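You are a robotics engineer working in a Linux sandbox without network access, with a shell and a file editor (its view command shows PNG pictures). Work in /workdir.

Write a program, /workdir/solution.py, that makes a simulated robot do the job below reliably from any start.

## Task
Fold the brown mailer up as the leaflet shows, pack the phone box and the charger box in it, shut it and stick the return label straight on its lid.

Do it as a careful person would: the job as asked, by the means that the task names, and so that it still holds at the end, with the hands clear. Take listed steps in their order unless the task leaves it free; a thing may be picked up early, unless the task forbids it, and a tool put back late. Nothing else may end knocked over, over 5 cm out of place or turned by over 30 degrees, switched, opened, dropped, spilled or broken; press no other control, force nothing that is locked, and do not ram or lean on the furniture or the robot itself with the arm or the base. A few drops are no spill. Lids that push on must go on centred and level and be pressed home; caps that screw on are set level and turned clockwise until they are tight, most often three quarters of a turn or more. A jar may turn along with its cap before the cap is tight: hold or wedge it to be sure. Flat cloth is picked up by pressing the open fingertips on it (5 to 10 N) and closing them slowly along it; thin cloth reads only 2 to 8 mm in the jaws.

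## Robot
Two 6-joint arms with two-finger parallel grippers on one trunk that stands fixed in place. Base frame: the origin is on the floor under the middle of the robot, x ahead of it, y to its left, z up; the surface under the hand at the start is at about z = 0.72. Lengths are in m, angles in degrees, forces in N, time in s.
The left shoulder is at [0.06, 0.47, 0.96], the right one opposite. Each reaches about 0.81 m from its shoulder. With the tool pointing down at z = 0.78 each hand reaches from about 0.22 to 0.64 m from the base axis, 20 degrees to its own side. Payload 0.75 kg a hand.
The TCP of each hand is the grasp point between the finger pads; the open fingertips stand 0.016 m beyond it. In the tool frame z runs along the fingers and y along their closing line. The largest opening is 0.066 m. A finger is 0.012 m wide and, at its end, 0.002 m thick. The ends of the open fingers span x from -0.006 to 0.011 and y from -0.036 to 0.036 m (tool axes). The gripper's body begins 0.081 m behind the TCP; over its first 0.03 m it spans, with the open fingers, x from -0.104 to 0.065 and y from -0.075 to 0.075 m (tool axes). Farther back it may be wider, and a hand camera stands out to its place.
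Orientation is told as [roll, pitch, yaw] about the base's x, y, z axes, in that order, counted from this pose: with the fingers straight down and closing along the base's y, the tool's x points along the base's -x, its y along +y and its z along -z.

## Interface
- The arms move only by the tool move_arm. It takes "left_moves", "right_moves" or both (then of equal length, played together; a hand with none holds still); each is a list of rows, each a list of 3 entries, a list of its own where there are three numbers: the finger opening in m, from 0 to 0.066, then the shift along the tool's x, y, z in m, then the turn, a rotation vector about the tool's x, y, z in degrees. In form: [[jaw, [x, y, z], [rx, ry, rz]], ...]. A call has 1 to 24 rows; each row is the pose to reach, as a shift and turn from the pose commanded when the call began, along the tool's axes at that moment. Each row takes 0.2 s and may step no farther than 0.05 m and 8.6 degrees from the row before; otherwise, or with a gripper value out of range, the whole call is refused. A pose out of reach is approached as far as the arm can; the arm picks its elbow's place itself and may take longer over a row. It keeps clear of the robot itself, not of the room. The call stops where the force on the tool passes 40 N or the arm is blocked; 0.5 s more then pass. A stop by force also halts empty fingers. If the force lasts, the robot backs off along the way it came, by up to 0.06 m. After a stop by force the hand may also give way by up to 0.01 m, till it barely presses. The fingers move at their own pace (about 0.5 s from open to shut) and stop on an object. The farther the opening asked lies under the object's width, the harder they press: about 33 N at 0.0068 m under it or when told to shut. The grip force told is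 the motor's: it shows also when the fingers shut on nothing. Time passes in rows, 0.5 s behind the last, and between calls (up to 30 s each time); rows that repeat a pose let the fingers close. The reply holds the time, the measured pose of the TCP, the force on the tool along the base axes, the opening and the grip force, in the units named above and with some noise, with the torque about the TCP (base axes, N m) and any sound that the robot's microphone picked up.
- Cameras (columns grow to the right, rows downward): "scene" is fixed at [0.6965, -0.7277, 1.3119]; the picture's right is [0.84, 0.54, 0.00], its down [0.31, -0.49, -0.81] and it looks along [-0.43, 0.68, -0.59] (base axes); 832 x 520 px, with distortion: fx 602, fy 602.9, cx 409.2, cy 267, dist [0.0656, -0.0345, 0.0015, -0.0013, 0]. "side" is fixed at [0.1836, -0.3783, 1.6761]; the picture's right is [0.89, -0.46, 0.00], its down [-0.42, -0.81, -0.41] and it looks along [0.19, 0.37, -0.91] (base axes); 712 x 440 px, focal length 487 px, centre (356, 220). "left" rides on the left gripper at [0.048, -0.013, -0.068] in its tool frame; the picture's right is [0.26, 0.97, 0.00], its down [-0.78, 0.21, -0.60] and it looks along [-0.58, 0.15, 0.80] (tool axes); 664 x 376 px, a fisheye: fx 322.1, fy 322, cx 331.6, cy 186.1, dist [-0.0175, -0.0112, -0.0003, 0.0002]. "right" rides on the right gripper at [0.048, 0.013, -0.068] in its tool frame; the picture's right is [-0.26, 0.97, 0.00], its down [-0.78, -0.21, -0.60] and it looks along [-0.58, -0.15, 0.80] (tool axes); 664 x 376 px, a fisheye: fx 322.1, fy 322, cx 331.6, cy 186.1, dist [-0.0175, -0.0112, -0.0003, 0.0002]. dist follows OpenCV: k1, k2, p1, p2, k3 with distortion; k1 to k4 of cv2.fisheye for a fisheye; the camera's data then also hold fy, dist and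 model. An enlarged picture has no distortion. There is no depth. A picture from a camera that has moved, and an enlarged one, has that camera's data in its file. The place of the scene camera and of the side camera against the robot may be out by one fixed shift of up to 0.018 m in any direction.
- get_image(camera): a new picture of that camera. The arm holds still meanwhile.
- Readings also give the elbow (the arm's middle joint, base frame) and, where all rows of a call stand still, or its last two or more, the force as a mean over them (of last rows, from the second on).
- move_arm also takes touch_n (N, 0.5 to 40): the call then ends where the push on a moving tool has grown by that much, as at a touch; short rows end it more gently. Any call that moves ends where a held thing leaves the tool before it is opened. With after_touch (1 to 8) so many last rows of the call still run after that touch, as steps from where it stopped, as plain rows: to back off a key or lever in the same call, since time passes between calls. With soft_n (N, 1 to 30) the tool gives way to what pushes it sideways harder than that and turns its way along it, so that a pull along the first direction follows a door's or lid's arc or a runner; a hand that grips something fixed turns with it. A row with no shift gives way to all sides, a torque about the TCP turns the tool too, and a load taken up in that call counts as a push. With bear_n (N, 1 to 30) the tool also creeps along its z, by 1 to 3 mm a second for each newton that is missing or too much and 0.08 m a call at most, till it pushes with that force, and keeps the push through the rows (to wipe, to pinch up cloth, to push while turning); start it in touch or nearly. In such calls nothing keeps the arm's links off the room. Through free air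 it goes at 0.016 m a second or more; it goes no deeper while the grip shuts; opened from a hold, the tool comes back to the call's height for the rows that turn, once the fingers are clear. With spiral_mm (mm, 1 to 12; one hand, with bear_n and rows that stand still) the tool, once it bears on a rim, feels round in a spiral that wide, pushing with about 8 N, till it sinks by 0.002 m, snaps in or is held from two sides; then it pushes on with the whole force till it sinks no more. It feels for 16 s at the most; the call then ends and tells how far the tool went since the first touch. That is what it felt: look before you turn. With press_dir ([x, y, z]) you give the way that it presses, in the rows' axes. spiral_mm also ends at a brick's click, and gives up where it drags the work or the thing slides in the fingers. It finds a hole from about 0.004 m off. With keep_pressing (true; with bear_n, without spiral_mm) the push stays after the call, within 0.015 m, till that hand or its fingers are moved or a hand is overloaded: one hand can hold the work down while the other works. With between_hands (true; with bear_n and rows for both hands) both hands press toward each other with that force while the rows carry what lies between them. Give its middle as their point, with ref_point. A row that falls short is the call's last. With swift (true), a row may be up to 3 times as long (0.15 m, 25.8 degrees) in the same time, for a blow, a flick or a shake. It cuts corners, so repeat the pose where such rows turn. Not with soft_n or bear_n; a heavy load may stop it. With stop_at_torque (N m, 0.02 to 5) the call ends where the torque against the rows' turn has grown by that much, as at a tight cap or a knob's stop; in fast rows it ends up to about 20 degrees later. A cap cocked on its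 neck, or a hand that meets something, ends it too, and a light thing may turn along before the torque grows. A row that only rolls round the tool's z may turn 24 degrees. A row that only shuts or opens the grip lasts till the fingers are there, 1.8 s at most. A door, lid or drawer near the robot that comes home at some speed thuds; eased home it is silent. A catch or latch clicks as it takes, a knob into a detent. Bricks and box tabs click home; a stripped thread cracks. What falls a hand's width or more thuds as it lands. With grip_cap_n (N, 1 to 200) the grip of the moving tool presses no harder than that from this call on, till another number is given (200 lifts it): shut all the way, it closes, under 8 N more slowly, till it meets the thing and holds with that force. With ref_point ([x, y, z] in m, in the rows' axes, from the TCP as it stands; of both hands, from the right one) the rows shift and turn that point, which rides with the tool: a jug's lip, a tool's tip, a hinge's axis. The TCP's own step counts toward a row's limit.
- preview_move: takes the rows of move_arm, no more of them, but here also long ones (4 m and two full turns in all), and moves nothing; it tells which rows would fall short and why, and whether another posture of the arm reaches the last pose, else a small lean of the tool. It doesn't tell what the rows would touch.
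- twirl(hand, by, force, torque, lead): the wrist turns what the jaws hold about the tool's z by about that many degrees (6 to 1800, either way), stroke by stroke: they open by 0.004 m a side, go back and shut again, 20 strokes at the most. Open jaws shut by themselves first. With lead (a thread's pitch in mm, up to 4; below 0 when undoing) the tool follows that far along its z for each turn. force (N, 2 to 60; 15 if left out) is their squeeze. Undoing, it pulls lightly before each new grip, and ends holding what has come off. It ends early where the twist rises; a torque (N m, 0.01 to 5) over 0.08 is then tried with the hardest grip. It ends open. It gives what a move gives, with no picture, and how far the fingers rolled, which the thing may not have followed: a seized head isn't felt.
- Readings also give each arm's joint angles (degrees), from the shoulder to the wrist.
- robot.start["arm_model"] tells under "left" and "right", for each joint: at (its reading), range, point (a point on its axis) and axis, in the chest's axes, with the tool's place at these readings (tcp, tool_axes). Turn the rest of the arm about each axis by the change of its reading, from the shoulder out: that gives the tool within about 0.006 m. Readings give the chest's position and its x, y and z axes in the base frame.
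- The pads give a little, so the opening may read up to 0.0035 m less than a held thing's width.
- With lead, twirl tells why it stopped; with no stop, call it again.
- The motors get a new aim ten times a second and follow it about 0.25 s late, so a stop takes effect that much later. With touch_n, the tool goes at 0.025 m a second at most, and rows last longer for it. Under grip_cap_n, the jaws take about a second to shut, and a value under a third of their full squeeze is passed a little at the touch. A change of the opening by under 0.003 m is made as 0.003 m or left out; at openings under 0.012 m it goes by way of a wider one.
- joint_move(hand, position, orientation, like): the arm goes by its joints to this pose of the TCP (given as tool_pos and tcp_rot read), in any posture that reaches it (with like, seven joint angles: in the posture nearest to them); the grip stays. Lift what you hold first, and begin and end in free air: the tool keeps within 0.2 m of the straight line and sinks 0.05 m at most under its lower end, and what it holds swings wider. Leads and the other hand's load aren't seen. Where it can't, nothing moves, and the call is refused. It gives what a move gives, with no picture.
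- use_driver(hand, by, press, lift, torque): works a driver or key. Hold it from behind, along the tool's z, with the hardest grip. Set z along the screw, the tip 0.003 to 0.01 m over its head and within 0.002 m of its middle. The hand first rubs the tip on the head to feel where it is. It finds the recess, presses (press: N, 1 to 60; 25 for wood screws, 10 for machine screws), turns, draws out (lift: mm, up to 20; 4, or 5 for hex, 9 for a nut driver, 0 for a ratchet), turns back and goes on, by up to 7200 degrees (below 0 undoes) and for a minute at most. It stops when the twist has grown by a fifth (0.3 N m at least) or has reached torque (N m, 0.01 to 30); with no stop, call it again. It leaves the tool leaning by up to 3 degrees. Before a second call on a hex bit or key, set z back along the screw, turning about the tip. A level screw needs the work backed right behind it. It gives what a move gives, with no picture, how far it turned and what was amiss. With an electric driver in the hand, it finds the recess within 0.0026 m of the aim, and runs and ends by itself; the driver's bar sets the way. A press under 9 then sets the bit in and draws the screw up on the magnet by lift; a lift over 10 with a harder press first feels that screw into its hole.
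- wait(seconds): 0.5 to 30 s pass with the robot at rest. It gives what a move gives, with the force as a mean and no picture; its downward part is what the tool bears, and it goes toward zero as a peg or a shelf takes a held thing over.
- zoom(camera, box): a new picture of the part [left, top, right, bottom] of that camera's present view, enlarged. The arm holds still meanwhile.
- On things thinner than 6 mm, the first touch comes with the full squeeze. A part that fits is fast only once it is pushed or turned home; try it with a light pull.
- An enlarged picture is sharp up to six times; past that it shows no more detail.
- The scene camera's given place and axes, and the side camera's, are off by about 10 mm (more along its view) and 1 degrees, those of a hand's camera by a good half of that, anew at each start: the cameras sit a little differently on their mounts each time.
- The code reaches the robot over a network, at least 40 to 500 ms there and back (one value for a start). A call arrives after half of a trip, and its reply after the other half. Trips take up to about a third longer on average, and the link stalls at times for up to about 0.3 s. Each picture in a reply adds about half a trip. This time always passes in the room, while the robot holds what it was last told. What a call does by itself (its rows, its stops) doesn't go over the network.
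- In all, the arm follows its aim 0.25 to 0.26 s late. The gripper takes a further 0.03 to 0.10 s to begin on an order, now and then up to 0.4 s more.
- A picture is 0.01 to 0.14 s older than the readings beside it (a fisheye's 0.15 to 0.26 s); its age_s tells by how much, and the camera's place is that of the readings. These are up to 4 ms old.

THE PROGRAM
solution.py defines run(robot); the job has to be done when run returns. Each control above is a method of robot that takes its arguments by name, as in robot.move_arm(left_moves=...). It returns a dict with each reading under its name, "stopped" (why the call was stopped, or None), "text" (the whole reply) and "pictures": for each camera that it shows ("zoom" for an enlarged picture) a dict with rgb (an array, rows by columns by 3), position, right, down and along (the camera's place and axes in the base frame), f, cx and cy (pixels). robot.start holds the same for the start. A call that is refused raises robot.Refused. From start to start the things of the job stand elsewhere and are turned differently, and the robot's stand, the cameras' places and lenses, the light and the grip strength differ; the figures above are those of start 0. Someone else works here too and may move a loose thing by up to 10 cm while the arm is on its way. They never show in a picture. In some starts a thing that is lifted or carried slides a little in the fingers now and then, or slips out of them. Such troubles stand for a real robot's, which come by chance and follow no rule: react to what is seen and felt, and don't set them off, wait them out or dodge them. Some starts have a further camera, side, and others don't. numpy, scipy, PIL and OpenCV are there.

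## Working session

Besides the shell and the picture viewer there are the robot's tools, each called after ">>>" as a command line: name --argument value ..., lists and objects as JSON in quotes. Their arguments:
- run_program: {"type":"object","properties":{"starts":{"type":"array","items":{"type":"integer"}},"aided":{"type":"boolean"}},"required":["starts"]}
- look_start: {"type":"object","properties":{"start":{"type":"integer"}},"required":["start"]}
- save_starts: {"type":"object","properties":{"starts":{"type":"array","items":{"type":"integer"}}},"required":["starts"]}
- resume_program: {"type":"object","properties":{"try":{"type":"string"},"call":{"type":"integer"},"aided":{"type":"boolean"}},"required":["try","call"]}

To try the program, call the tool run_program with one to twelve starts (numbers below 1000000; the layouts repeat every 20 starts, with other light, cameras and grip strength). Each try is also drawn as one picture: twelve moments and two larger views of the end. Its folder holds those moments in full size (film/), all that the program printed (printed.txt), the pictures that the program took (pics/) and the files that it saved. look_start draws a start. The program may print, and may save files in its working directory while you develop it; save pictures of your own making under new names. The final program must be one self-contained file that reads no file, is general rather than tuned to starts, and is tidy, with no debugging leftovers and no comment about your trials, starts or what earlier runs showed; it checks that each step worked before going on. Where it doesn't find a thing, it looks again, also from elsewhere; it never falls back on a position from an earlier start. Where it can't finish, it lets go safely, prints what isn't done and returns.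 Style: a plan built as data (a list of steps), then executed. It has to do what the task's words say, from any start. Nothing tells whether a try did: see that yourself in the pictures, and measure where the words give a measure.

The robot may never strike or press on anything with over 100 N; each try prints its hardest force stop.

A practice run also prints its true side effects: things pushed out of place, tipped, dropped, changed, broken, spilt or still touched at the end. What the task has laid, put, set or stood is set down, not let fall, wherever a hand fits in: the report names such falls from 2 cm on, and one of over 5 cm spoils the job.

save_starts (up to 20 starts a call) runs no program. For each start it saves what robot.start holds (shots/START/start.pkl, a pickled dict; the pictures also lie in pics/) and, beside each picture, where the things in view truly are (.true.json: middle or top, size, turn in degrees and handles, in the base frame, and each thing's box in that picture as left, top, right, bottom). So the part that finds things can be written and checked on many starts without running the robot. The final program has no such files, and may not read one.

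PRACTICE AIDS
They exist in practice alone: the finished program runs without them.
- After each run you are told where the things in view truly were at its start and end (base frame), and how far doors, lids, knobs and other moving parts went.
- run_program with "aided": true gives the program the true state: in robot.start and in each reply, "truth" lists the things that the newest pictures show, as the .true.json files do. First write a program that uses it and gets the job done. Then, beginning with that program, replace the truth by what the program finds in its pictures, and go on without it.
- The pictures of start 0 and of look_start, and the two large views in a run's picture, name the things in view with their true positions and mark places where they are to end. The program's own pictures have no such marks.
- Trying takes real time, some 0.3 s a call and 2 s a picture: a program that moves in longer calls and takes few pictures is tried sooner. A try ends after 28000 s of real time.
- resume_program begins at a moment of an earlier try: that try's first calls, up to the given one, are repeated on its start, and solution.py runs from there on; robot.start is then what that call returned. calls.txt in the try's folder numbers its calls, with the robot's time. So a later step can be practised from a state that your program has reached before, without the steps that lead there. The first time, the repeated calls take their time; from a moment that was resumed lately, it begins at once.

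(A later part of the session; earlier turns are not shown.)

>>> run_program --starts '[504,505,507,509,511,512,514,515,516,517,518,519]'

```text
start 504: the program ran to its end; ended at 1551 s after 969 calls; force stops 0; side effects: none; picture: runs/134_start504/film.png
truly, at the start (base frame, m): brown mailer middle [0.294, 0.004, 0.721], turned -84.0 degrees; phone box middle [0.471, 0.245, 0.729], turned 47.0 degrees; brown mailer inside top [0.298, 0.004, 0.723], turned -84.0 degrees; charger box middle [0.588, 0.176, 0.729], turned 5.0 degrees; return label middle [0.452, -0.274, 0.795], turned -110.0 degrees; brown mailer right outer wall middle [0.307, -0.124, 0.721], turned to -0.0 degrees (shut 90.0, open 0.0); brown mailer right wall top middle [0.31, -0.156, 0.721], turned to 0.0 degrees (shut 90.0, open 0.0); brown mailer right back ear middle [0.39, -0.107, 0.721], turned to 0.0 degrees (shut 90.0, open 0.0); brown mailer left outer wall middle [0.282, 0.131, 0.721], turned to -0.0 degrees (shut 90.0, open 0.0); brown mailer left wall top middle [0.278, 0.164, 0.721], turned to 0.0 degrees (shut 90.0, open 0.0); brown mailer left back ear middle [0.367, 0.131, 0.721], turned to 0.0 degrees (shut 90.0, open 0.0); brown mailer right inner wall middle [0.314, -0.189, 0.721], turned to 0.0 degrees (shut 90.0, open 0.0); brown mailer left inner wall middle [0.275, 0.196, 0.721], turned to 0.0 degrees (shut 90.0, open 0.0); brown mailer right front ear middle [0.222, -0.124, 0.721], turned to -0.0 degrees (shut 90.0, open 0.0); brown mailer back wall middle [0.38, 0.012, 0.721], turned to -0.0 degrees (shut 90.0, open 0.0); brown mailer left front ear middle [0.198, 0.114, 0.721], turned to -0.0 degrees (shut 90.0, open 0.0)
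truly, at the end (base frame, m): brown mailer middle [0.401, -0.024, 0.721], turned -81.0 degrees; phone box middle [0.412, -0.023, 0.732], turned -81.0 degrees; charger box middle [0.401, -0.025, 0.75], turned -78.0 degrees; return label middle [0.409, -0.049, 0.78], turned -82.0 degrees; label feeder middle [0.493, -0.289, 0.757], turned -110.0 degrees; brown mailer right wall top middle [0.416, -0.118, 0.78], turned to 93.2 degrees (shut 90.0, open 0.0); brown mailer left wall top middle [0.386, 0.07, 0.78], turned to 92.2 degrees (shut 90.0, open 0.0); brown mailer right outer wall middle [0.417, -0.122, 0.751], turned to 89.5 degrees (shut 90.0, open 0.0); brown mailer left outer wall middle [0.386, 0.073, 0.751], turned to 89.5 degrees (shut 90.0, open 0.0); brown mailer right lid wing middle [0.416, -0.111, 0.756], turned to 88.9 degrees (shut 90.0, open 0.0); brown mailer right front ear middle [0.385, -0.123, 0.75], turned to 89.5 degrees (shut 90.0, open 0.0); brown mailer right inner wall middle [0.416, -0.115, 0.751], turned to 86.1 degrees (shut 90.0, open 0.0); brown mailer left lid wing middle [0.388, 0.062, 0.757], turned to 88.9 degrees (shut 90.0, open 0.0); brown mailer left inner wall middle [0.387, 0.066, 0.751], turned to 87.2 degrees (shut 90.0, open 0.0); brown mailer left front ear middle [0.355, 0.065, 0.75], turned to 89.5 degrees (shut 90.0, open 0.0); brown mailer left back ear middle [0.417, 0.075, 0.749], turned to 89.5 degrees (shut 90.0, open 0.0)
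truly, parts that move: brown mailer right outer wall turns from 90 (shut) to 0 (open) degrees: -0 at the start, -2.6 to 90.5 on the way, 89.5 at the end; brown mailer right wall top turns from 90 (shut) to 0 (open) degrees: 0 at the start, -0.2 to 98.6 on the way, 93.2 at the end; brown mailer right back ear turns from 90 (shut) to 0 (open) degrees: 0 at the start, -14.6 to 153.5 on the way, 89.5 at the end; brown mailer left outer wall turns from 90 (shut) to 0 (open) degrees: -0 at the start, -0.2 to 91.3 on the way, 89.5 at the end; brown mailer left wall top turns from 90 (shut) to 0 (open) degrees: 0 at the start, 0 to 95.5 on the way, 92.2 at the end; brown mailer left back ear turns from 90 (shut) to 0 (open) degrees: 0 at the start, -26.8 to 172 on the way, 89.5 at the end; brown mailer right inner wall turns from 90 (shut) to 0 (open) degrees: 0 at the start, 0 to 105.7 on the way, 86.1 at the end; brown mailer left inner wall turns from 90 (shut) to 0 (open) degrees: 0 at the start, 0 to 109.9 on the way, 87.2 at the end
While trying to pack the phone box: the left hand does not hold what it should
The mailer is folded, packed, shut and labelled.

start 505: the program ran to its end; ended at 1677 s after 878 calls; force stops 0; side effects: none; picture: runs/134_start505/film.png
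truly, at the start (base frame, m): brown mailer middle [0.275, 0.039, 0.721], turned -120.0 degrees; phone box middle [0.508, 0.264, 0.729], turned 86.0 degrees; brown mailer inside top [0.278, 0.037, 0.723], turned -120.0 degrees; charger box middle [0.41, 0.29, 0.729], turned -76.0 degrees; return label middle [0.424, -0.303, 0.795], turned -102.0 degrees; brown mailer right back ear middle [0.289, -0.108, 0.721], turned to 0.0 degrees (shut 90.0, open 0.0); brown mailer back wall middle [0.35, -0.004, 0.721], turned to -0.0 degrees (shut 90.0, open 0.0); brown mailer right lid wing middle [0.37, -0.141, 0.721], turned to 0.0 degrees (shut 90.0, open 0.0); brown mailer lid middle [0.423, -0.046, 0.721], turned to -0.0 degrees (shut 90.0, open 0.0); brown mailer right outer wall middle [0.211, -0.073, 0.721], turned to -0.0 degrees (shut 90.0, open 0.0); brown mailer tuck flap middle [0.493, -0.086, 0.721], turned to -0.0 degrees (shut 90.0, open 0.0); brown mailer right wall top middle [0.195, -0.101, 0.721], turned to 0.0 degrees (shut 90.0, open 0.0); brown mailer right inner wall middle [0.179, -0.129, 0.721], turned to 0.0 degrees (shut 90.0, open 0.0); brown mailer left lid wing middle [0.477, 0.048, 0.721], turned to 0.0 degrees (shut 90.0, open 0.0); brown mailer left back ear middle [0.408, 0.101, 0.721], turned to 0.0 degrees (shut 90.0, open 0.0); brown mailer right front ear middle [0.142, -0.024, 0.721], turned to -0.0 degrees (shut 90.0, open 0.0)
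truly, at the end (base frame, m): brown mailer middle [0.403, 0.005, 0.721], turned -78.0 degrees; phone box middle [0.412, 0.009, 0.732], turned 103.0 degrees; brown mailer inside top [0.407, 0.006, 0.723], turned -78.0 degrees; charger box middle [0.402, 0.008, 0.75], turned -77.0 degrees; return label middle [0.411, -0.017, 0.78], turned -78.0 degrees; label feeder middle [0.466, -0.312, 0.757], turned -102.0 degrees; brown mailer left wall top middle [0.383, 0.098, 0.781], turned to 89.8 degrees (shut 90.0, open 0.0); brown mailer right wall top middle [0.423, -0.088, 0.78], turned to 92.0 degrees (shut 90.0, open 0.0); brown mailer left outer wall middle [0.382, 0.102, 0.751], turned to 89.5 degrees (shut 90.0, open 0.0); brown mailer right outer wall middle [0.424, -0.091, 0.751], turned to 89.5 degrees (shut 90.0, open 0.0); brown mailer left lid wing middle [0.385, 0.091, 0.757], turned to 88.9 degrees (shut 90.0, open 0.0); brown mailer left inner wall middle [0.383, 0.095, 0.752], turned to 89.5 degrees (shut 90.0, open 0.0); brown mailer left back ear middle [0.413, 0.105, 0.749], turned to 89.5 degrees (shut 90.0, open 0.0); brown mailer right lid wing middle [0.422, -0.08, 0.756], turned to 88.9 degrees (shut 90.0, open 0.0); brown mailer left front ear middle [0.351, 0.092, 0.75], turned to 89.5 degrees (shut 90.0, open 0.0); brown mailer right inner wall middle [0.422, -0.084, 0.751], turned to 87.3 degrees (shut 90.0, open 0.0)
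truly, parts that move: brown mailer right back ear turns from 90 (shut) to 0 (open) degrees: 0 at the start, -20.6 to 152.2 on the way, 89.5 at the end; brown mailer back wall turns from 90 (shut) to 0 (open) degrees: -0 at the start, -0.2 to 145 on the way, 91.2 at the end; brown mailer right lid wing turns from 90 (shut) to 0 (open) degrees: 0 at the start, -0.1 to 95.8 on the way, 88.9 at the end; brown mailer lid turns from 90 (shut) to 0 (open) degrees: -0 at the start, -5.8 to 91.2 on the way, 91.2 at the end; brown mailer right outer wall turns from 90 (shut) to 0 (open) degrees: -0 at the start, -3.8 to 90.3 on the way, 89.5 at the end; brown mailer tuck flap turns from 90 (shut) to 0 (open) degrees: -0 at the start, -2 to 122.8 on the way, 88.3 at the end; brown mailer right wall top turns from 90 (shut) to 0 (open) degrees: 0 at the start, -0.1 to 97.3 on the way, 92 at the end; brown mailer right inner wall turns from 90 (shut) to 0 (open) degrees: 0 at the start, 0 to 107 on the way, 87.3 at the end
The mailer is folded, packed, shut and labelled.

start 507: the program ran to its end; ended at 1704 s after 977 calls; force stops 1, the hardest at 40 N; side effects: none; picture: runs/134_start507/film.png
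truly, at the start (base frame, m): brown mailer middle [0.357, 0.071, 0.721], turned -106.0 degrees; phone box middle [0.569, 0.298, 0.729], turned 69.0 degrees; brown mailer inside top [0.361, 0.07, 0.723], turned -106.0 degrees; charger box middle [0.314, 0.309, 0.729], turned -54.0 degrees; return label middle [0.478, -0.252, 0.795], turned -70.0 degrees; brown mailer left inner wall middle [0.412, 0.257, 0.721], turned to 0.0 degrees (shut 90.0, open 0.0); brown mailer left wall top middle [0.403, 0.226, 0.721], turned to 0.0 degrees (shut 90.0, open 0.0); brown mailer left outer wall middle [0.393, 0.194, 0.721], turned to -0.0 degrees (shut 90.0, open 0.0); brown mailer left back ear middle [0.472, 0.163, 0.721], turned to 0.0 degrees (shut 90.0, open 0.0); brown mailer left front ear middle [0.31, 0.21, 0.721], turned to -0.0 degrees (shut 90.0, open 0.0); brown mailer right wall top middle [0.312, -0.083, 0.721], turned to 0.0 degrees (shut 90.0, open 0.0); brown mailer right outer wall middle [0.321, -0.051, 0.721], turned to -0.0 degrees (shut 90.0, open 0.0); brown mailer right inner wall middle [0.303, -0.114, 0.721], turned to 0.0 degrees (shut 90.0, open 0.0); brown mailer right front ear middle [0.242, -0.02, 0.721], turned to -0.0 degrees (shut 90.0, open 0.0); brown mailer right back ear middle [0.405, -0.067, 0.721], turned to 0.0 degrees (shut 90.0, open 0.0); brown mailer left lid wing middle [0.552, 0.127, 0.721], turned to 0.0 degrees (shut 90.0, open 0.0)
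truly, at the end (base frame, m): brown mailer middle [0.402, -0.004, 0.721], turned -89.0 degrees; phone box middle [0.412, -0.003, 0.732], turned -89.0 degrees; brown mailer inside top [0.406, -0.004, 0.723], turned -89.0 degrees; charger box middle [0.404, -0.002, 0.75], turned -88.0 degrees; return label middle [0.403, -0.025, 0.78], turned -88.0 degrees; label feeder middle [0.518, -0.238, 0.757], turned -70.0 degrees; brown mailer right wall top middle [0.404, -0.099, 0.781], turned to 89.0 degrees (shut 90.0, open 0.0); brown mailer left wall top middle [0.4, 0.091, 0.781], turned to 90.1 degrees (shut 90.0, open 0.0); silver charging socket middle [0.405, -0.355, 0.722], turned -90.0 degrees; brown mailer right outer wall middle [0.404, -0.103, 0.751], turned to 89.5 degrees (shut 90.0, open 0.0); blue battery cover middle [0.325, -0.36, 0.724], turned -90.0 degrees; brown mailer right lid wing middle [0.404, -0.092, 0.756], turned to 88.5 degrees (shut 90.0, open 0.0); brown mailer right inner wall middle [0.403, -0.096, 0.752], turned to 90.8 degrees (shut 90.0, open 0.0); brown mailer right front ear middle [0.372, -0.1, 0.75], turned to 89.5 degrees (shut 90.0, open 0.0); brown mailer left outer wall middle [0.4, 0.095, 0.751], turned to 89.5 degrees (shut 90.0, open 0.0); brown mailer right back ear middle [0.435, -0.098, 0.749], turned to 89.6 degrees (shut 90.0, open 0.0)
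truly, parts that move: brown mailer left inner wall turns from 90 (shut) to 0 (open) degrees: 0 at the start, 0 to 110 on the way, 89.2 at the end; brown mailer left wall top turns from 90 (shut) to 0 (open) degrees: 0 at the start, -0.3 to 91.8 on the way, 90.1 at the end; brown mailer left outer wall turns from 90 (shut) to 0 (open) degrees: -0 at the start, -0.2 to 90.9 on the way, 89.5 at the end; brown mailer left back ear turns from 90 (shut) to 0 (open) degrees: 0 at the start, -25.5 to 152.4 on the way, 89.5 at the end; brown mailer left front ear turns from 90 (shut) to 0 (open) degrees: -0 at the start, -17.1 to 165.2 on the way, 89.5 at the end; brown mailer right wall top turns from 90 (shut) to 0 (open) degrees: 0 at the start, -0.2 to 97.2 on the way, 89 at the end; brown mailer right outer wall turns from 90 (shut) to 0 (open) degrees: -0 at the start, -2.4 to 90.5 on the way, 89.5 at the end; brown mailer right inner wall turns from 90 (shut) to 0 (open) degrees: 0 at the start, 0 to 117.5 on the way, 90.8 at the end
The mailer is folded, packed, shut and labelled.

start 509: the program ran to its end; ended at 1552 s after 865 calls; force stops 0; side effects: none; picture: runs/134_start509/film.png
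truly, at the start (base frame, m): brown mailer middle [0.342, -0.013, 0.721], turned -113.0 degrees; phone box middle [0.529, 0.198, 0.729], turned 114.0 degrees; brown mailer inside top [0.345, -0.015, 0.723], turned -113.0 degrees; charger box middle [0.266, 0.251, 0.729], turned -116.0 degrees; return label middle [0.485, -0.296, 0.795], turned -103.0 degrees; brown mailer left inner wall middle [0.416, 0.165, 0.721], turned to 0.0 degrees (shut 90.0, open 0.0); brown mailer left wall top middle [0.403, 0.136, 0.721], turned to 0.0 degrees (shut 90.0, open 0.0); brown mailer left outer wall middle [0.391, 0.105, 0.721], turned to -0.0 degrees (shut 90.0, open 0.0); brown mailer left front ear middle [0.309, 0.13, 0.721], turned to -0.0 degrees (shut 90.0, open 0.0); brown mailer left back ear middle [0.466, 0.065, 0.721], turned to 0.0 degrees (shut 90.0, open 0.0); brown mailer front wall middle [0.262, 0.02, 0.721], turned to 0.0 degrees (shut 90.0, open 0.0); brown mailer left lid wing middle [0.541, 0.022, 0.721], turned to 0.0 degrees (shut 90.0, open 0.0); brown mailer back wall middle [0.421, -0.046, 0.721], turned to -0.0 degrees (shut 90.0, open 0.0); brown mailer right outer wall middle [0.292, -0.131, 0.721], turned to -0.0 degrees (shut 90.0, open 0.0); brown mailer right back ear middle [0.374, -0.156, 0.721], turned to 0.0 degrees (shut 90.0, open 0.0); brown mailer right wall top middle [0.28, -0.162, 0.721], turned to 0.0 degrees (shut 90.0, open 0.0)
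truly, at the end (base frame, m): brown mailer middle [0.41, -0.003, 0.721], turned -90.0 degrees; phone box middle [0.421, -0.003, 0.732], turned 91.0 degrees; brown mailer inside top [0.414, -0.003, 0.723], turned -90.0 degrees; charger box middle [0.41, -0.001, 0.75], turned -90.0 degrees; return label middle [0.413, -0.024, 0.78], turned -90.0 degrees; brown mailer left wall top middle [0.41, 0.092, 0.781], turned to 88.4 degrees (shut 90.0, open 0.0); label feeder middle [0.526, -0.306, 0.757], turned -103.0 degrees; brown mailer right wall top middle [0.411, -0.099, 0.78], turned to 92.9 degrees (shut 90.0, open 0.0); brown mailer left outer wall middle [0.41, 0.095, 0.751], turned to 89.5 degrees (shut 90.0, open 0.0); brown mailer right outer wall middle [0.411, -0.102, 0.751], turned to 89.6 degrees (shut 90.0, open 0.0); brown mailer left lid wing middle [0.41, 0.084, 0.757], turned to 88.9 degrees (shut 90.0, open 0.0); brown mailer left inner wall middle [0.41, 0.088, 0.752], turned to 90.9 degrees (shut 90.0, open 0.0); brown mailer left back ear middle [0.441, 0.092, 0.749], turned to 90.0 degrees (shut 90.0, open 0.0); brown mailer left front ear middle [0.378, 0.091, 0.75], turned to 89.5 degrees (shut 90.0, open 0.0); brown mailer right lid wing middle [0.411, -0.091, 0.756], turned to 88.9 degrees (shut 90.0, open 0.0); brown mailer right inner wall middle [0.411, -0.095, 0.751], turned to 86.4 degrees (shut 90.0, open 0.0)
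truly, parts that move: brown mailer left inner wall turns from 90 (shut) to 0 (open) degrees: 0 at the start, 0 to 119.3 on the way, 90.9 at the end; brown mailer left wall top turns from 90 (shut) to 0 (open) degrees: 0 at the start, -0.5 to 95.4 on the way, 88.4 at the end; brown mailer left outer wall turns from 90 (shut) to 0 (open) degrees: -0 at the start, -3.2 to 90.5 on the way, 89.5 at the end; brown mailer left front ear turns from 90 (shut) to 0 (open) degrees: -0 at the start, -23.3 to 164.6 on the way, 89.5 at the end; brown mailer left back ear turns from 90 (shut) to 0 (open) degrees: 0 at the start, -14.5 to 172 on the way, 90 at the end; brown mailer front wall turns from 90 (shut) to 0 (open) degrees: 0 at the start, 0 to 147.4 on the way, 89.4 at the end; brown mailer left lid wing turns from 90 (shut) to 0 (open) degrees: 0 at the start, 0 to 96.3 on the way, 88.9 at the end; brown mailer back wall turns from 90 (shut) to 0 (open) degrees: -0 at the start, -0.3 to 91.3 on the way, 90.9 at the end
The mailer is folded, packed, shut and labelled.

start 511: the program ran to its end; ended at 1428 s after 837 calls; force stops 0; side effects: none; picture: runs/134_start511/film.png
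truly, at the start (base frame, m): brown mailer middle [0.331, 0.017, 0.721], turned -72.0 degrees; phone box middle [0.518, 0.291, 0.729], turned -125.0 degrees; brown mailer inside top [0.335, 0.018, 0.723], turned -72.0 degrees; charger box middle [0.394, 0.333, 0.729], turned 93.0 degrees; return label middle [0.491, -0.229, 0.795], turned -101.0 degrees; brown mailer right front ear middle [0.289, -0.124, 0.721], turned to -0.0 degrees (shut 90.0, open 0.0); brown mailer front wall middle [0.25, -0.01, 0.721], turned to 0.0 degrees (shut 90.0, open 0.0); brown mailer right outer wall middle [0.372, -0.105, 0.721], turned to -0.0 degrees (shut 90.0, open 0.0); brown mailer right wall top middle [0.382, -0.136, 0.721], turned to 0.0 degrees (shut 90.0, open 0.0); brown mailer right inner wall middle [0.392, -0.167, 0.721], turned to 0.0 degrees (shut 90.0, open 0.0); brown mailer right back ear middle [0.45, -0.071, 0.721], turned to 0.0 degrees (shut 90.0, open 0.0); brown mailer back wall middle [0.413, 0.044, 0.721], turned to -0.0 degrees (shut 90.0, open 0.0); brown mailer left lid wing middle [0.46, 0.174, 0.721], turned to 0.0 degrees (shut 90.0, open 0.0); brown mailer left back ear middle [0.374, 0.157, 0.721], turned to 0.0 degrees (shut 90.0, open 0.0); brown mailer left front ear middle [0.213, 0.104, 0.721], turned to -0.0 degrees (shut 90.0, open 0.0); brown mailer left inner wall middle [0.271, 0.2, 0.721], turned to 0.0 degrees (shut 90.0, open 0.0)
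truly, at the end (base frame, m): brown mailer middle [0.398, 0.012, 0.721], turned -90.0 degrees; phone box middle [0.409, 0.013, 0.732], turned 89.0 degrees; brown mailer inside top [0.402, 0.012, 0.723], turned -90.0 degrees; charger box middle [0.397, 0.017, 0.75], turned 89.0 degrees; return label middle [0.399, -0.01, 0.781], turned -90.0 degrees; brown mailer right wall top middle [0.397, -0.083, 0.78], turned to 93.1 degrees (shut 90.0, open 0.0); brown mailer left wall top middle [0.399, 0.107, 0.781], turned to 89.2 degrees (shut 90.0, open 0.0); label feeder middle [0.533, -0.237, 0.757], turned -101.0 degrees; brown mailer right outer wall middle [0.397, -0.086, 0.751], turned to 89.5 degrees (shut 90.0, open 0.0); brown mailer left outer wall middle [0.399, 0.111, 0.751], turned to 89.5 degrees (shut 90.0, open 0.0); brown mailer right lid wing middle [0.398, -0.075, 0.756], turned to 88.9 degrees (shut 90.0, open 0.0); brown mailer right front ear middle [0.366, -0.083, 0.75], turned to 89.5 degrees (shut 90.0, open 0.0); brown mailer right inner wall middle [0.397, -0.079, 0.751], turned to 86.2 degrees (shut 90.0, open 0.0); brown mailer right back ear middle [0.428, -0.083, 0.749], turned to 89.5 degrees (shut 90.0, open 0.0); brown mailer left lid wing middle [0.4, 0.099, 0.757], turned to 88.9 degrees (shut 90.0, open 0.0); brown mailer left inner wall middle [0.399, 0.103, 0.752], turned to 90.1 degrees (shut 90.0, open 0.0)
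truly, parts that move: brown mailer right front ear turns from 90 (shut) to 0 (open) degrees: -0 at the start, -26 to 166.1 on the way, 89.5 at the end; brown mailer front wall turns from 90 (shut) to 0 (open) degrees: 0 at the start, 0 to 145.7 on the way, 89.3 at the end; brown mailer right outer wall turns from 90 (shut) to 0 (open) degrees: -0 at the start, -3.5 to 90.5 on the way, 89.5 at the end; brown mailer right wall top turns from 90 (shut) to 0 (open) degrees: 0 at the start, -0.8 to 97.4 on the way, 93.1 at the end; brown mailer right inner wall turns from 90 (shut) to 0 (open) degrees: 0 at the start, 0 to 109 on the way, 86.2 at the end; brown mailer right back ear turns from 90 (shut) to 0 (open) degrees: 0 at the start, -19.6 to 163.4 on the way, 89.5 at the end; brown mailer back wall turns from 90 (shut) to 0 (open) degrees: -0 at the start, -0.3 to 91.3 on the way, 91.1 at the end; brown mailer left lid wing turns from 90 (shut) to 0 (open) degrees: 0 at the start, -1 to 95.9 on the way, 88.9 at the end
The mailer is folded, packed, shut and labelled.

start 512: the program ran to its end; ended at 1740 s after 905 calls; force stops 0; side effects: none; picture: runs/134_start512/film.png
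truly, at the start (base frame, m): brown mailer middle [0.328, -0.021, 0.721], turned -113.0 degrees; phone box middle [0.571, 0.211, 0.729], turned 33.0 degrees; brown mailer inside top [0.331, -0.022, 0.723], turned -113.0 degrees; charger box middle [0.436, 0.253, 0.729], turned -24.0 degrees; return label middle [0.437, -0.337, 0.795], turned -107.0 degrees; brown mailer left front ear middle [0.298, 0.123, 0.721], turned to -0.0 degrees (shut 90.0, open 0.0); brown mailer left wall top middle [0.392, 0.127, 0.721], turned to 0.0 degrees (shut 90.0, open 0.0); brown mailer left outer wall middle [0.379, 0.097, 0.721], turned to -0.0 degrees (shut 90.0, open 0.0); brown mailer left inner wall middle [0.404, 0.157, 0.721], turned to 0.0 degrees (shut 90.0, open 0.0); brown mailer front wall middle [0.249, 0.013, 0.721], turned to 0.0 degrees (shut 90.0, open 0.0); brown mailer left back ear middle [0.453, 0.056, 0.721], turned to 0.0 degrees (shut 90.0, open 0.0); brown mailer right back ear middle [0.358, -0.164, 0.721], turned to 0.0 degrees (shut 90.0, open 0.0); brown mailer right outer wall middle [0.277, -0.138, 0.721], turned to -0.0 degrees (shut 90.0, open 0.0); brown mailer right wall top middle [0.264, -0.169, 0.721], turned to 0.0 degrees (shut 90.0, open 0.0); brown mailer right inner wall middle [0.251, -0.198, 0.721], turned to 0.0 degrees (shut 90.0, open 0.0); brown mailer back wall middle [0.407, -0.055, 0.721], turned to -0.0 degrees (shut 90.0, open 0.0)
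truly, at the end (base frame, m): brown mailer middle [0.409, 0.002, 0.721], turned -89.0 degrees; phone box middle [0.418, 0.0, 0.732], turned -89.0 degrees; brown mailer inside top [0.413, 0.002, 0.723], turned -89.0 degrees; charger box middle [0.409, 0.003, 0.75], turned -89.0 degrees; return label middle [0.408, -0.02, 0.78], turned -89.0 degrees; label feeder middle [0.479, -0.349, 0.757], turned -107.0 degrees; brown mailer right wall top middle [0.411, -0.094, 0.78], turned to 94.0 degrees (shut 90.0, open 0.0); brown mailer left wall top middle [0.407, 0.097, 0.78], turned to 91.4 degrees (shut 90.0, open 0.0); brown mailer right outer wall middle [0.411, -0.097, 0.751], turned to 89.6 degrees (shut 90.0, open 0.0); brown mailer left outer wall middle [0.407, 0.1, 0.751], turned to 89.5 degrees (shut 90.0, open 0.0); brown mailer right lid wing middle [0.411, -0.086, 0.756], turned to 88.6 degrees (shut 90.0, open 0.0); brown mailer right front ear middle [0.379, -0.094, 0.75], turned to 89.5 degrees (shut 90.0, open 0.0); brown mailer right inner wall middle [0.411, -0.09, 0.751], turned to 85.6 degrees (shut 90.0, open 0.0); brown mailer right back ear middle [0.442, -0.093, 0.749], turned to 89.5 degrees (shut 90.0, open 0.0); brown mailer left lid wing middle [0.408, 0.089, 0.757], turned to 88.9 degrees (shut 90.0, open 0.0); brown mailer left inner wall middle [0.407, 0.093, 0.751], turned to 87.9 degrees (shut 90.0, open 0.0)
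truly, parts that move: brown mailer left front ear turns from 90 (shut) to 0 (open) degrees: -0 at the start, -16.2 to 165.1 on the way, 89.5 at the end; brown mailer left wall top turns from 90 (shut) to 0 (open) degrees: 0 at the start, 0 to 92.2 on the way, 91.4 at the end; brown mailer left outer wall turns from 90 (shut) to 0 (open) degrees: -0 at the start, -0.2 to 91 on the way, 89.5 at the end; brown mailer left inner wall turns from 90 (shut) to 0 (open) degrees: 0 at the start, 0 to 109.2 on the way, 87.9 at the end; brown mailer front wall turns from 90 (shut) to 0 (open) degrees: 0 at the start, 0 to 143.9 on the way, 89.2 at the end; brown mailer left back ear turns from 90 (shut) to 0 (open) degrees: 0 at the start, -24.3 to 159.3 on the way, 89.5 at the end; brown mailer right back ear turns from 90 (shut) to 0 (open) degrees: 0 at the start, -10.1 to 151.2 on the way, 89.5 at the end; brown mailer right outer wall turns from 90 (shut) to 0 (open) degrees: -0 at the start, -1.7 to 90.5 on the way, 89.6 at the end
The mailer is folded, packed, shut and labelled.

start 514: the program ran to its end; ended at 1555 s after 966 calls; force stops 1, the hardest at 40 N; side effects: none; picture: runs/134_start514/film.png
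truly, at the start (base frame, m): brown mailer middle [0.276, 0.034, 0.721], turned -64.0 degrees; phone box middle [0.5, 0.26, 0.729], turned 172.0 degrees; brown mailer inside top [0.279, 0.036, 0.723], turned -64.0 degrees; charger box middle [0.534, 0.361, 0.729], turned -98.0 degrees; return label middle [0.308, -0.256, 0.795], turned -99.0 degrees; brown mailer left lid wing middle [0.381, 0.207, 0.721], turned to 0.0 degrees (shut 90.0, open 0.0); brown mailer right outer wall middle [0.332, -0.081, 0.721], turned to -0.0 degrees (shut 90.0, open 0.0); brown mailer left back ear middle [0.298, 0.179, 0.721], turned to 0.0 degrees (shut 90.0, open 0.0); brown mailer right back ear middle [0.405, -0.036, 0.721], turned to 0.0 degrees (shut 90.0, open 0.0); brown mailer right wall top middle [0.347, -0.11, 0.721], turned to 0.0 degrees (shut 90.0, open 0.0); brown mailer lid middle [0.428, 0.11, 0.721], turned to -0.0 degrees (shut 90.0, open 0.0); brown mailer right inner wall middle [0.361, -0.139, 0.721], turned to 0.0 degrees (shut 90.0, open 0.0); brown mailer tuck flap middle [0.501, 0.145, 0.721], turned to -0.0 degrees (shut 90.0, open 0.0); brown mailer right front ear middle [0.253, -0.111, 0.721], turned to -0.0 degrees (shut 90.0, open 0.0); brown mailer back wall middle [0.353, 0.072, 0.721], turned to -0.0 degrees (shut 90.0, open 0.0); brown mailer right lid wing middle [0.477, 0.013, 0.721], turned to 0.0 degrees (shut 90.0, open 0.0)
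truly, at the end (base frame, m): brown mailer middle [0.403, 0.032, 0.721], turned -72.0 degrees; phone box middle [0.412, 0.036, 0.732], turned 108.0 degrees; return label middle [0.407, 0.01, 0.78], turned -70.0 degrees; label feeder middle [0.351, -0.263, 0.757], turned -99.0 degrees; brown mailer right wall top middle [0.431, -0.059, 0.78], turned to 94.0 degrees (shut 90.0, open 0.0); brown mailer left wall top middle [0.374, 0.123, 0.781], turned to 87.9 degrees (shut 90.0, open 0.0); brown mailer right outer wall middle [0.432, -0.062, 0.751], turned to 89.6 degrees (shut 90.0, open 0.0); brown mailer right front ear middle [0.401, -0.068, 0.75], turned to 89.5 degrees (shut 90.0, open 0.0); brown mailer right lid wing middle [0.43, -0.052, 0.757], turned to 88.2 degrees (shut 90.0, open 0.0); brown mailer right inner wall middle [0.43, -0.056, 0.751], turned to 86.0 degrees (shut 90.0, open 0.0); brown mailer left outer wall middle [0.373, 0.126, 0.751], turned to 89.5 degrees (shut 90.0, open 0.0); brown mailer left back ear middle [0.404, 0.132, 0.749], turned to 90.0 degrees (shut 90.0, open 0.0); brown mailer right back ear middle [0.461, -0.049, 0.749], turned to 89.8 degrees (shut 90.0, open 0.0); brown mailer left lid wing middle [0.377, 0.115, 0.757], turned to 88.9 degrees (shut 90.0, open 0.0); brown mailer left inner wall middle [0.375, 0.119, 0.752], turned to 91.4 degrees (shut 90.0, open 0.0); grey keypad middle [0.455, -0.38, 0.723], turned -90.0 degrees
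truly, parts that move: brown mailer left lid wing turns from 90 (shut) to 0 (open) degrees: 0 at the start, -0.4 to 95.3 on the way, 88.9 at the end; brown mailer right outer wall turns from 90 (shut) to 0 (open) degrees: -0 at the start, -2.5 to 90.4 on the way, 89.6 at the end; brown mailer left back ear turns from 90 (shut) to 0 (open) degrees: 0 at the start, -26.3 to 172 on the way, 90 at the end; brown mailer right back ear turns from 90 (shut) to 0 (open) degrees: 0 at the start, -12.2 to 172 on the way, 89.8 at the end; brown mailer right wall top turns from 90 (shut) to 0 (open) degrees: 0 at the start, -0.9 to 97.7 on the way, 94 at the end; brown mailer lid turns from 90 (shut) to 0 (open) degrees: -0 at the start, -5.7 to 91.4 on the way, 91.4 at the end; brown mailer right inner wall turns from 90 (shut) to 0 (open) degrees: 0 at the start, 0 to 110.3 on the way, 86 at the end; brown mailer tuck flap turns from 90 (shut) to 0 (open) degrees: -0 at the start, -0.6 to 123.9 on the way, 88.2 at the end
The mailer is folded, packed, shut and labelled.

start 515: the program ran to its end; ended at 1442 s after 829 calls; force stops 0; side effects: none; picture: runs/134_start515/film.png
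truly, at the start (base frame, m): brown mailer middle [0.336, 0.006, 0.721], turned -94.0 degrees; phone box middle [0.584, 0.256, 0.729], turned -5.0 degrees; brown mailer inside top [0.34, 0.006, 0.723], turned -94.0 degrees; charger box middle [0.393, 0.279, 0.729], turned -71.0 degrees; return label middle [0.501, -0.293, 0.795], turned -61.0 degrees; brown mailer left wall top middle [0.346, 0.167, 0.721], turned to 0.0 degrees (shut 90.0, open 0.0); brown mailer left outer wall middle [0.344, 0.134, 0.721], turned to -0.0 degrees (shut 90.0, open 0.0); brown mailer left inner wall middle [0.348, 0.199, 0.721], turned to 0.0 degrees (shut 90.0, open 0.0); brown mailer left front ear middle [0.259, 0.131, 0.721], turned to -0.0 degrees (shut 90.0, open 0.0); brown mailer right front ear middle [0.244, -0.108, 0.721], turned to -0.0 degrees (shut 90.0, open 0.0); brown mailer right outer wall middle [0.327, -0.122, 0.721], turned to -0.0 degrees (shut 90.0, open 0.0); brown mailer front wall middle [0.25, 0.012, 0.721], turned to 0.0 degrees (shut 90.0, open 0.0); brown mailer right wall top middle [0.325, -0.154, 0.721], turned to 0.0 degrees (shut 90.0, open 0.0); brown mailer left back ear middle [0.428, 0.12, 0.721], turned to 0.0 degrees (shut 90.0, open 0.0); brown mailer right inner wall middle [0.323, -0.187, 0.721], turned to 0.0 degrees (shut 90.0, open 0.0); brown mailer right back ear middle [0.413, -0.119, 0.721], turned to 0.0 degrees (shut 90.0, open 0.0)
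truly, at the end (base frame, m): brown mailer middle [0.409, 0.004, 0.721], turned -88.0 degrees; phone box middle [0.419, 0.005, 0.732], turned -87.0 degrees; charger box middle [0.408, 0.007, 0.75], turned -87.0 degrees; return label middle [0.412, -0.017, 0.781], turned -87.0 degrees; label feeder middle [0.539, -0.272, 0.757], turned -61.0 degrees; brown mailer left wall top middle [0.405, 0.099, 0.78], turned to 90.8 degrees (shut 90.0, open 0.0); brown mailer right wall top middle [0.413, -0.091, 0.78], turned to 91.3 degrees (shut 90.0, open 0.0); brown mailer left outer wall middle [0.405, 0.102, 0.751], turned to 89.5 degrees (shut 90.0, open 0.0); brown mailer right outer wall middle [0.413, -0.095, 0.751], turned to 89.5 degrees (shut 90.0, open 0.0); brown mailer left lid wing middle [0.406, 0.091, 0.757], turned to 88.9 degrees (shut 90.0, open 0.0); brown mailer left inner wall middle [0.406, 0.095, 0.751], turned to 88.5 degrees (shut 90.0, open 0.0); brown mailer left back ear middle [0.436, 0.1, 0.749], turned to 89.5 degrees (shut 90.0, open 0.0); brown mailer right lid wing middle [0.413, -0.083, 0.756], turned to 88.9 degrees (shut 90.0, open 0.0); brown mailer left front ear middle [0.374, 0.098, 0.75], turned to 89.5 degrees (shut 90.0, open 0.0); brown mailer right inner wall middle [0.413, -0.087, 0.751], turned to 88.0 degrees (shut 90.0, open 0.0); brown mailer right front ear middle [0.381, -0.093, 0.75], turned to 89.5 degrees (shut 90.0, open 0.0)
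truly, parts that move: brown mailer left wall top turns from 90 (shut) to 0 (open) degrees: 0 at the start, -0.5 to 93.4 on the way, 90.8 at the end; brown mailer left outer wall turns from 90 (shut) to 0 (open) degrees: -0 at the start, -2.3 to 91.2 on the way, 89.5 at the end; brown mailer left inner wall turns from 90 (shut) to 0 (open) degrees: 0 at the start, 0 to 111 on the way, 88.5 at the end; brown mailer left front ear turns from 90 (shut) to 0 (open) degrees: -0 at the start, -16.1 to 164.3 on the way, 89.5 at the end; brown mailer right front ear turns from 90 (shut) to 0 (open) degrees: -0 at the start, -22.4 to 163.8 on the way, 89.5 at the end; brown mailer right outer wall turns from 90 (shut) to 0 (open) degrees: -0 at the start, -0.2 to 90.3 on the way, 89.5 at the end; brown mailer front wall turns from 90 (shut) to 0 (open) degrees: 0 at the start, 0 to 144.4 on the way, 89.3 at the end; brown mailer right wall top turns from 90 (shut) to 0 (open) degrees: 0 at the start, 0 to 97.9 on the way, 91.3 at the end
The mailer is folded, packed, shut and labelled.

start 516: the program ran to its end; ended at 1323 s after 775 calls; force stops 0; side effects: none; picture: runs/134_start516/film.png
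truly, at the start (base frame, m): brown mailer middle [0.332, 0.109, 0.721], turned -75.0 degrees; phone box middle [0.605, 0.345, 0.729], turned 110.0 degrees; brown mailer inside top [0.336, 0.11, 0.723], turned -75.0 degrees; charger box middle [0.371, 0.388, 0.729], turned 49.0 degrees; return label middle [0.522, -0.174, 0.795], turned -90.0 degrees; brown mailer left lid wing middle [0.47, 0.258, 0.721], turned to 0.0 degrees (shut 90.0, open 0.0); brown mailer left back ear middle [0.384, 0.247, 0.721], turned to 0.0 degrees (shut 90.0, open 0.0); brown mailer right front ear middle [0.28, -0.028, 0.721], turned to -0.0 degrees (shut 90.0, open 0.0); brown mailer right outer wall middle [0.364, -0.015, 0.721], turned to -0.0 degrees (shut 90.0, open 0.0); brown mailer right wall top middle [0.373, -0.046, 0.721], turned to 0.0 degrees (shut 90.0, open 0.0); brown mailer front wall middle [0.249, 0.088, 0.721], turned to 0.0 degrees (shut 90.0, open 0.0); brown mailer right inner wall middle [0.381, -0.078, 0.721], turned to 0.0 degrees (shut 90.0, open 0.0); brown mailer left inner wall middle [0.283, 0.296, 0.721], turned to 0.0 degrees (shut 90.0, open 0.0); brown mailer left wall top middle [0.291, 0.265, 0.721], turned to 0.0 degrees (shut 90.0, open 0.0); brown mailer left outer wall middle [0.3, 0.233, 0.721], turned to -0.0 degrees (shut 90.0, open 0.0); brown mailer lid middle [0.497, 0.152, 0.721], turned to -0.0 degrees (shut 90.0, open 0.0)
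truly, at the end (base frame, m): brown mailer middle [0.407, 0.003, 0.721], turned -90.0 degrees; phone box middle [0.418, 0.004, 0.732], turned 89.0 degrees; brown mailer inside top [0.411, 0.003, 0.723], turned -90.0 degrees; charger box middle [0.409, 0.004, 0.75], turned -90.0 degrees; return label middle [0.407, -0.018, 0.78], turned -90.0 degrees; silver charging socket middle [0.405, -0.305, 0.722], turned -90.0 degrees; brown mailer left wall top middle [0.407, 0.098, 0.78], turned to 91.5 degrees (shut 90.0, open 0.0); brown mailer right wall top middle [0.407, -0.093, 0.78], turned to 93.3 degrees (shut 90.0, open 0.0); blue battery cover middle [0.325, -0.31, 0.724], turned -90.0 degrees; white display middle [0.475, -0.33, 0.722], turned -90.0 degrees; red earpiece middle [0.405, -0.355, 0.722], turned -90.0 degrees; brown mailer left outer wall middle [0.407, 0.101, 0.751], turned to 89.5 degrees (shut 90.0, open 0.0); brown mailer right outer wall middle [0.407, -0.096, 0.751], turned to 89.6 degrees (shut 90.0, open 0.0); brown mailer left lid wing middle [0.408, 0.09, 0.757], turned to 88.9 degrees (shut 90.0, open 0.0); brown mailer left inner wall middle [0.407, 0.094, 0.751], turned to 87.9 degrees (shut 90.0, open 0.0); brown mailer left back ear middle [0.438, 0.098, 0.749], turned to 89.5 degrees (shut 90.0, open 0.0)
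truly, parts that move: brown mailer left lid wing turns from 90 (shut) to 0 (open) degrees: 0 at the start, -0.2 to 94.5 on the way, 88.9 at the end; brown mailer left back ear turns from 90 (shut) to 0 (open) degrees: 0 at the start, -28.1 to 158.2 on the way, 89.5 at the end; brown mailer right front ear turns from 90 (shut) to 0 (open) degrees: -0 at the start, -28.4 to 163.6 on the way, 89.5 at the end; brown mailer right outer wall turns from 90 (shut) to 0 (open) degrees: -0 at the start, -4.2 to 90.4 on the way, 89.6 at the end; brown mailer right wall top turns from 90 (shut) to 0 (open) degrees: 0 at the start, -0.1 to 97 on the way, 93.3 at the end; brown mailer front wall turns from 90 (shut) to 0 (open) degrees: 0 at the start, 0 to 147.1 on the way, 89.3 at the end; brown mailer right inner wall turns from 90 (shut) to 0 (open) degrees: 0 at the start, 0 to 107.9 on the way, 86 at the end; brown mailer left inner wall turns from 90 (shut) to 0 (open) degrees: 0 at the start, 0 to 109.5 on the way, 87.9 at the end
The mailer is folded, packed, shut and labelled.

start 517: the program ran to its end; ended at 1860 s after 957 calls; force stops 0; side effects: none; picture: runs/134_start517/film.png
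truly, at the start (base frame, m): brown mailer middle [0.313, -0.054, 0.721], turned -59.0 degrees; phone box middle [0.5, 0.194, 0.729], turned -15.0 degrees; brown mailer inside top [0.317, -0.051, 0.723], turned -59.0 degrees; charger box middle [0.374, 0.24, 0.729], turned 17.0 degrees; return label middle [0.381, -0.337, 0.795], turned -67.0 degrees; label feeder middle [0.42, -0.32, 0.757], turned -67.0 degrees; brown mailer right inner wall middle [0.412, -0.22, 0.722], turned to -0.0 degrees (shut 90.0, open 0.0); brown mailer right wall top middle [0.395, -0.192, 0.722], turned to -0.0 degrees (shut 90.0, open 0.0); brown mailer right outer wall middle [0.379, -0.164, 0.722], turned to 0.0 degrees (shut 90.0, open 0.0); brown mailer right front ear middle [0.302, -0.2, 0.721], turned to -0.0 degrees (shut 90.0, open 0.0); brown mailer right back ear middle [0.447, -0.113, 0.722], turned to 0.0 degrees (shut 90.0, open 0.0); brown mailer left back ear middle [0.325, 0.093, 0.722], turned to 0.0 degrees (shut 90.0, open 0.0); brown mailer left lid wing middle [0.405, 0.127, 0.722], turned to 0.0 degrees (shut 90.0, open 0.0); brown mailer left wall top middle [0.231, 0.085, 0.721], turned to 0.0 degrees (shut 90.0, open 0.0); brown mailer left outer wall middle [0.248, 0.057, 0.721], turned to 0.0 degrees (shut 90.0, open 0.0); brown mailer left inner wall middle [0.215, 0.113, 0.722], turned to 0.0 degrees (shut 90.0, open 0.0)
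truly, at the end (base frame, m): brown mailer middle [0.391, -0.002, 0.721], turned -80.0 degrees; phone box middle [0.402, -0.006, 0.732], turned -79.0 degrees; brown mailer inside top [0.395, -0.001, 0.723], turned -80.0 degrees; charger box middle [0.392, -0.004, 0.75], turned -80.0 degrees; return label middle [0.397, -0.025, 0.78], turned -81.0 degrees; label feeder middle [0.42, -0.32, 0.757], turned -67.0 degrees; brown mailer left wall top middle [0.375, 0.092, 0.781], turned to 87.5 degrees (shut 90.0, open 0.0); brown mailer right wall top middle [0.407, -0.096, 0.78], turned to 93.6 degrees (shut 90.0, open 0.0); brown mailer left outer wall middle [0.375, 0.095, 0.751], turned to 89.5 degrees (shut 90.0, open 0.0); brown mailer right outer wall middle [0.408, -0.099, 0.751], turned to 89.5 degrees (shut 90.0, open 0.0); brown mailer left lid wing middle [0.377, 0.084, 0.757], turned to 88.9 degrees (shut 90.0, open 0.0); brown mailer left inner wall middle [0.376, 0.088, 0.752], turned to 91.8 degrees (shut 90.0, open 0.0); brown mailer left back ear middle [0.406, 0.097, 0.749], turned to 89.5 degrees (shut 90.0, open 0.0); brown mailer left front ear middle [0.344, 0.087, 0.75], turned to 89.5 degrees (shut 90.0, open 0.0); brown mailer right lid wing middle [0.407, -0.088, 0.756], turned to 88.9 degrees (shut 90.0, open 0.0); brown mailer right inner wall middle [0.407, -0.092, 0.751], turned to 85.7 degrees (shut 90.0, open 0.0)
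truly, parts that move: brown mailer right inner wall turns from 90 (shut) to 0 (open) degrees: -0 at the start, -0 to 108.5 on the way, 85.7 at the end; brown mailer right wall top turns from 90 (shut) to 0 (open) degrees: -0 at the start, -0.2 to 96.5 on the way, 93.6 at the end; brown mailer right outer wall turns from 90 (shut) to 0 (open) degrees: 0 at the start, -1.9 to 90.4 on the way, 89.5 at the end; brown mailer right front ear turns from 90 (shut) to 0 (open) degrees: -0 at the start, -27.9 to 166.8 on the way, 89.5 at the end; brown mailer right back ear turns from 90 (shut) to 0 (open) degrees: 0 at the start, -21.7 to 149.6 on the way, 89.5 at the end; brown mailer left back ear turns from 90 (shut) to 0 (open) degrees: 0 at the start, -27.1 to 153.7 on the way, 89.5 at the end; brown mailer left lid wing turns from 90 (shut) to 0 (open) degrees: 0 at the start, 0 to 96.8 on the way, 88.9 at the end; brown mailer left wall top turns from 90 (shut) to 0 (open) degrees: 0 at the start, -0.4 to 97.6 on the way, 87.5 at the end
The mailer is folded, packed, shut and labelled.

start 518: the program ran to its end; ended at 1649 s after 1045 calls; force stops 0; side effects: none; picture: runs/134_start518/film.png
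truly, at the start (base frame, m): brown mailer middle [0.306, -0.139, 0.721], turned -88.0 degrees; phone box middle [0.481, 0.152, 0.729], turned 87.0 degrees; brown mailer inside top [0.31, -0.139, 0.723], turned -88.0 degrees; charger box middle [0.335, 0.189, 0.729], turned -64.0 degrees; return label middle [0.397, -0.373, 0.795], turned -86.0 degrees; label feeder middle [0.44, -0.37, 0.757], turned -86.0 degrees; brown mailer right back ear middle [0.395, -0.256, 0.721], turned to 0.0 degrees (shut 90.0, open 0.0); brown mailer right outer wall middle [0.31, -0.267, 0.721], turned to -0.0 degrees (shut 90.0, open 0.0); brown mailer right wall top middle [0.311, -0.3, 0.721], turned to 0.0 degrees (shut 90.0, open 0.0); brown mailer right lid wing middle [0.481, -0.243, 0.721], turned to 0.0 degrees (shut 90.0, open 0.0); brown mailer right inner wall middle [0.312, -0.332, 0.721], turned to 0.0 degrees (shut 90.0, open 0.0); brown mailer back wall middle [0.393, -0.137, 0.721], turned to -0.0 degrees (shut 90.0, open 0.0); brown mailer lid middle [0.477, -0.134, 0.721], turned to -0.0 degrees (shut 90.0, open 0.0); brown mailer left inner wall middle [0.3, 0.054, 0.721], turned to 0.0 degrees (shut 90.0, open 0.0); brown mailer left wall top middle [0.301, 0.022, 0.721], turned to 0.0 degrees (shut 90.0, open 0.0); brown mailer left back ear middle [0.387, -0.017, 0.721], turned to 0.0 degrees (shut 90.0, open 0.0)
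truly, at the end (base frame, m): brown mailer middle [0.401, 0.002, 0.721], turned -83.0 degrees; phone box middle [0.411, 0.002, 0.732], turned 96.0 degrees; brown mailer inside top [0.405, 0.003, 0.723], turned -83.0 degrees; charger box middle [0.4, 0.004, 0.75], turned -80.0 degrees; return label middle [0.408, -0.02, 0.781], turned -82.0 degrees; label feeder middle [0.44, -0.37, 0.757], turned -86.0 degrees; brown mailer left wall top middle [0.389, 0.097, 0.781], turned to 89.3 degrees (shut 90.0, open 0.0); brown mailer right wall top middle [0.413, -0.092, 0.78], turned to 93.7 degrees (shut 90.0, open 0.0); brown mailer left outer wall middle [0.389, 0.1, 0.751], turned to 89.5 degrees (shut 90.0, open 0.0); brown mailer right outer wall middle [0.414, -0.095, 0.751], turned to 89.5 degrees (shut 90.0, open 0.0); brown mailer left lid wing middle [0.391, 0.089, 0.757], turned to 88.9 degrees (shut 90.0, open 0.0); brown mailer left inner wall middle [0.39, 0.093, 0.752], turned to 90.0 degrees (shut 90.0, open 0.0); brown mailer left front ear middle [0.358, 0.093, 0.75], turned to 89.5 degrees (shut 90.0, open 0.0); brown mailer left back ear middle [0.42, 0.101, 0.749], turned to 89.5 degrees (shut 90.0, open 0.0); brown mailer right lid wing middle [0.413, -0.084, 0.756], turned to 88.9 degrees (shut 90.0, open 0.0); brown mailer right front ear middle [0.382, -0.096, 0.75], turned to 89.5 degrees (shut 90.0, open 0.0)
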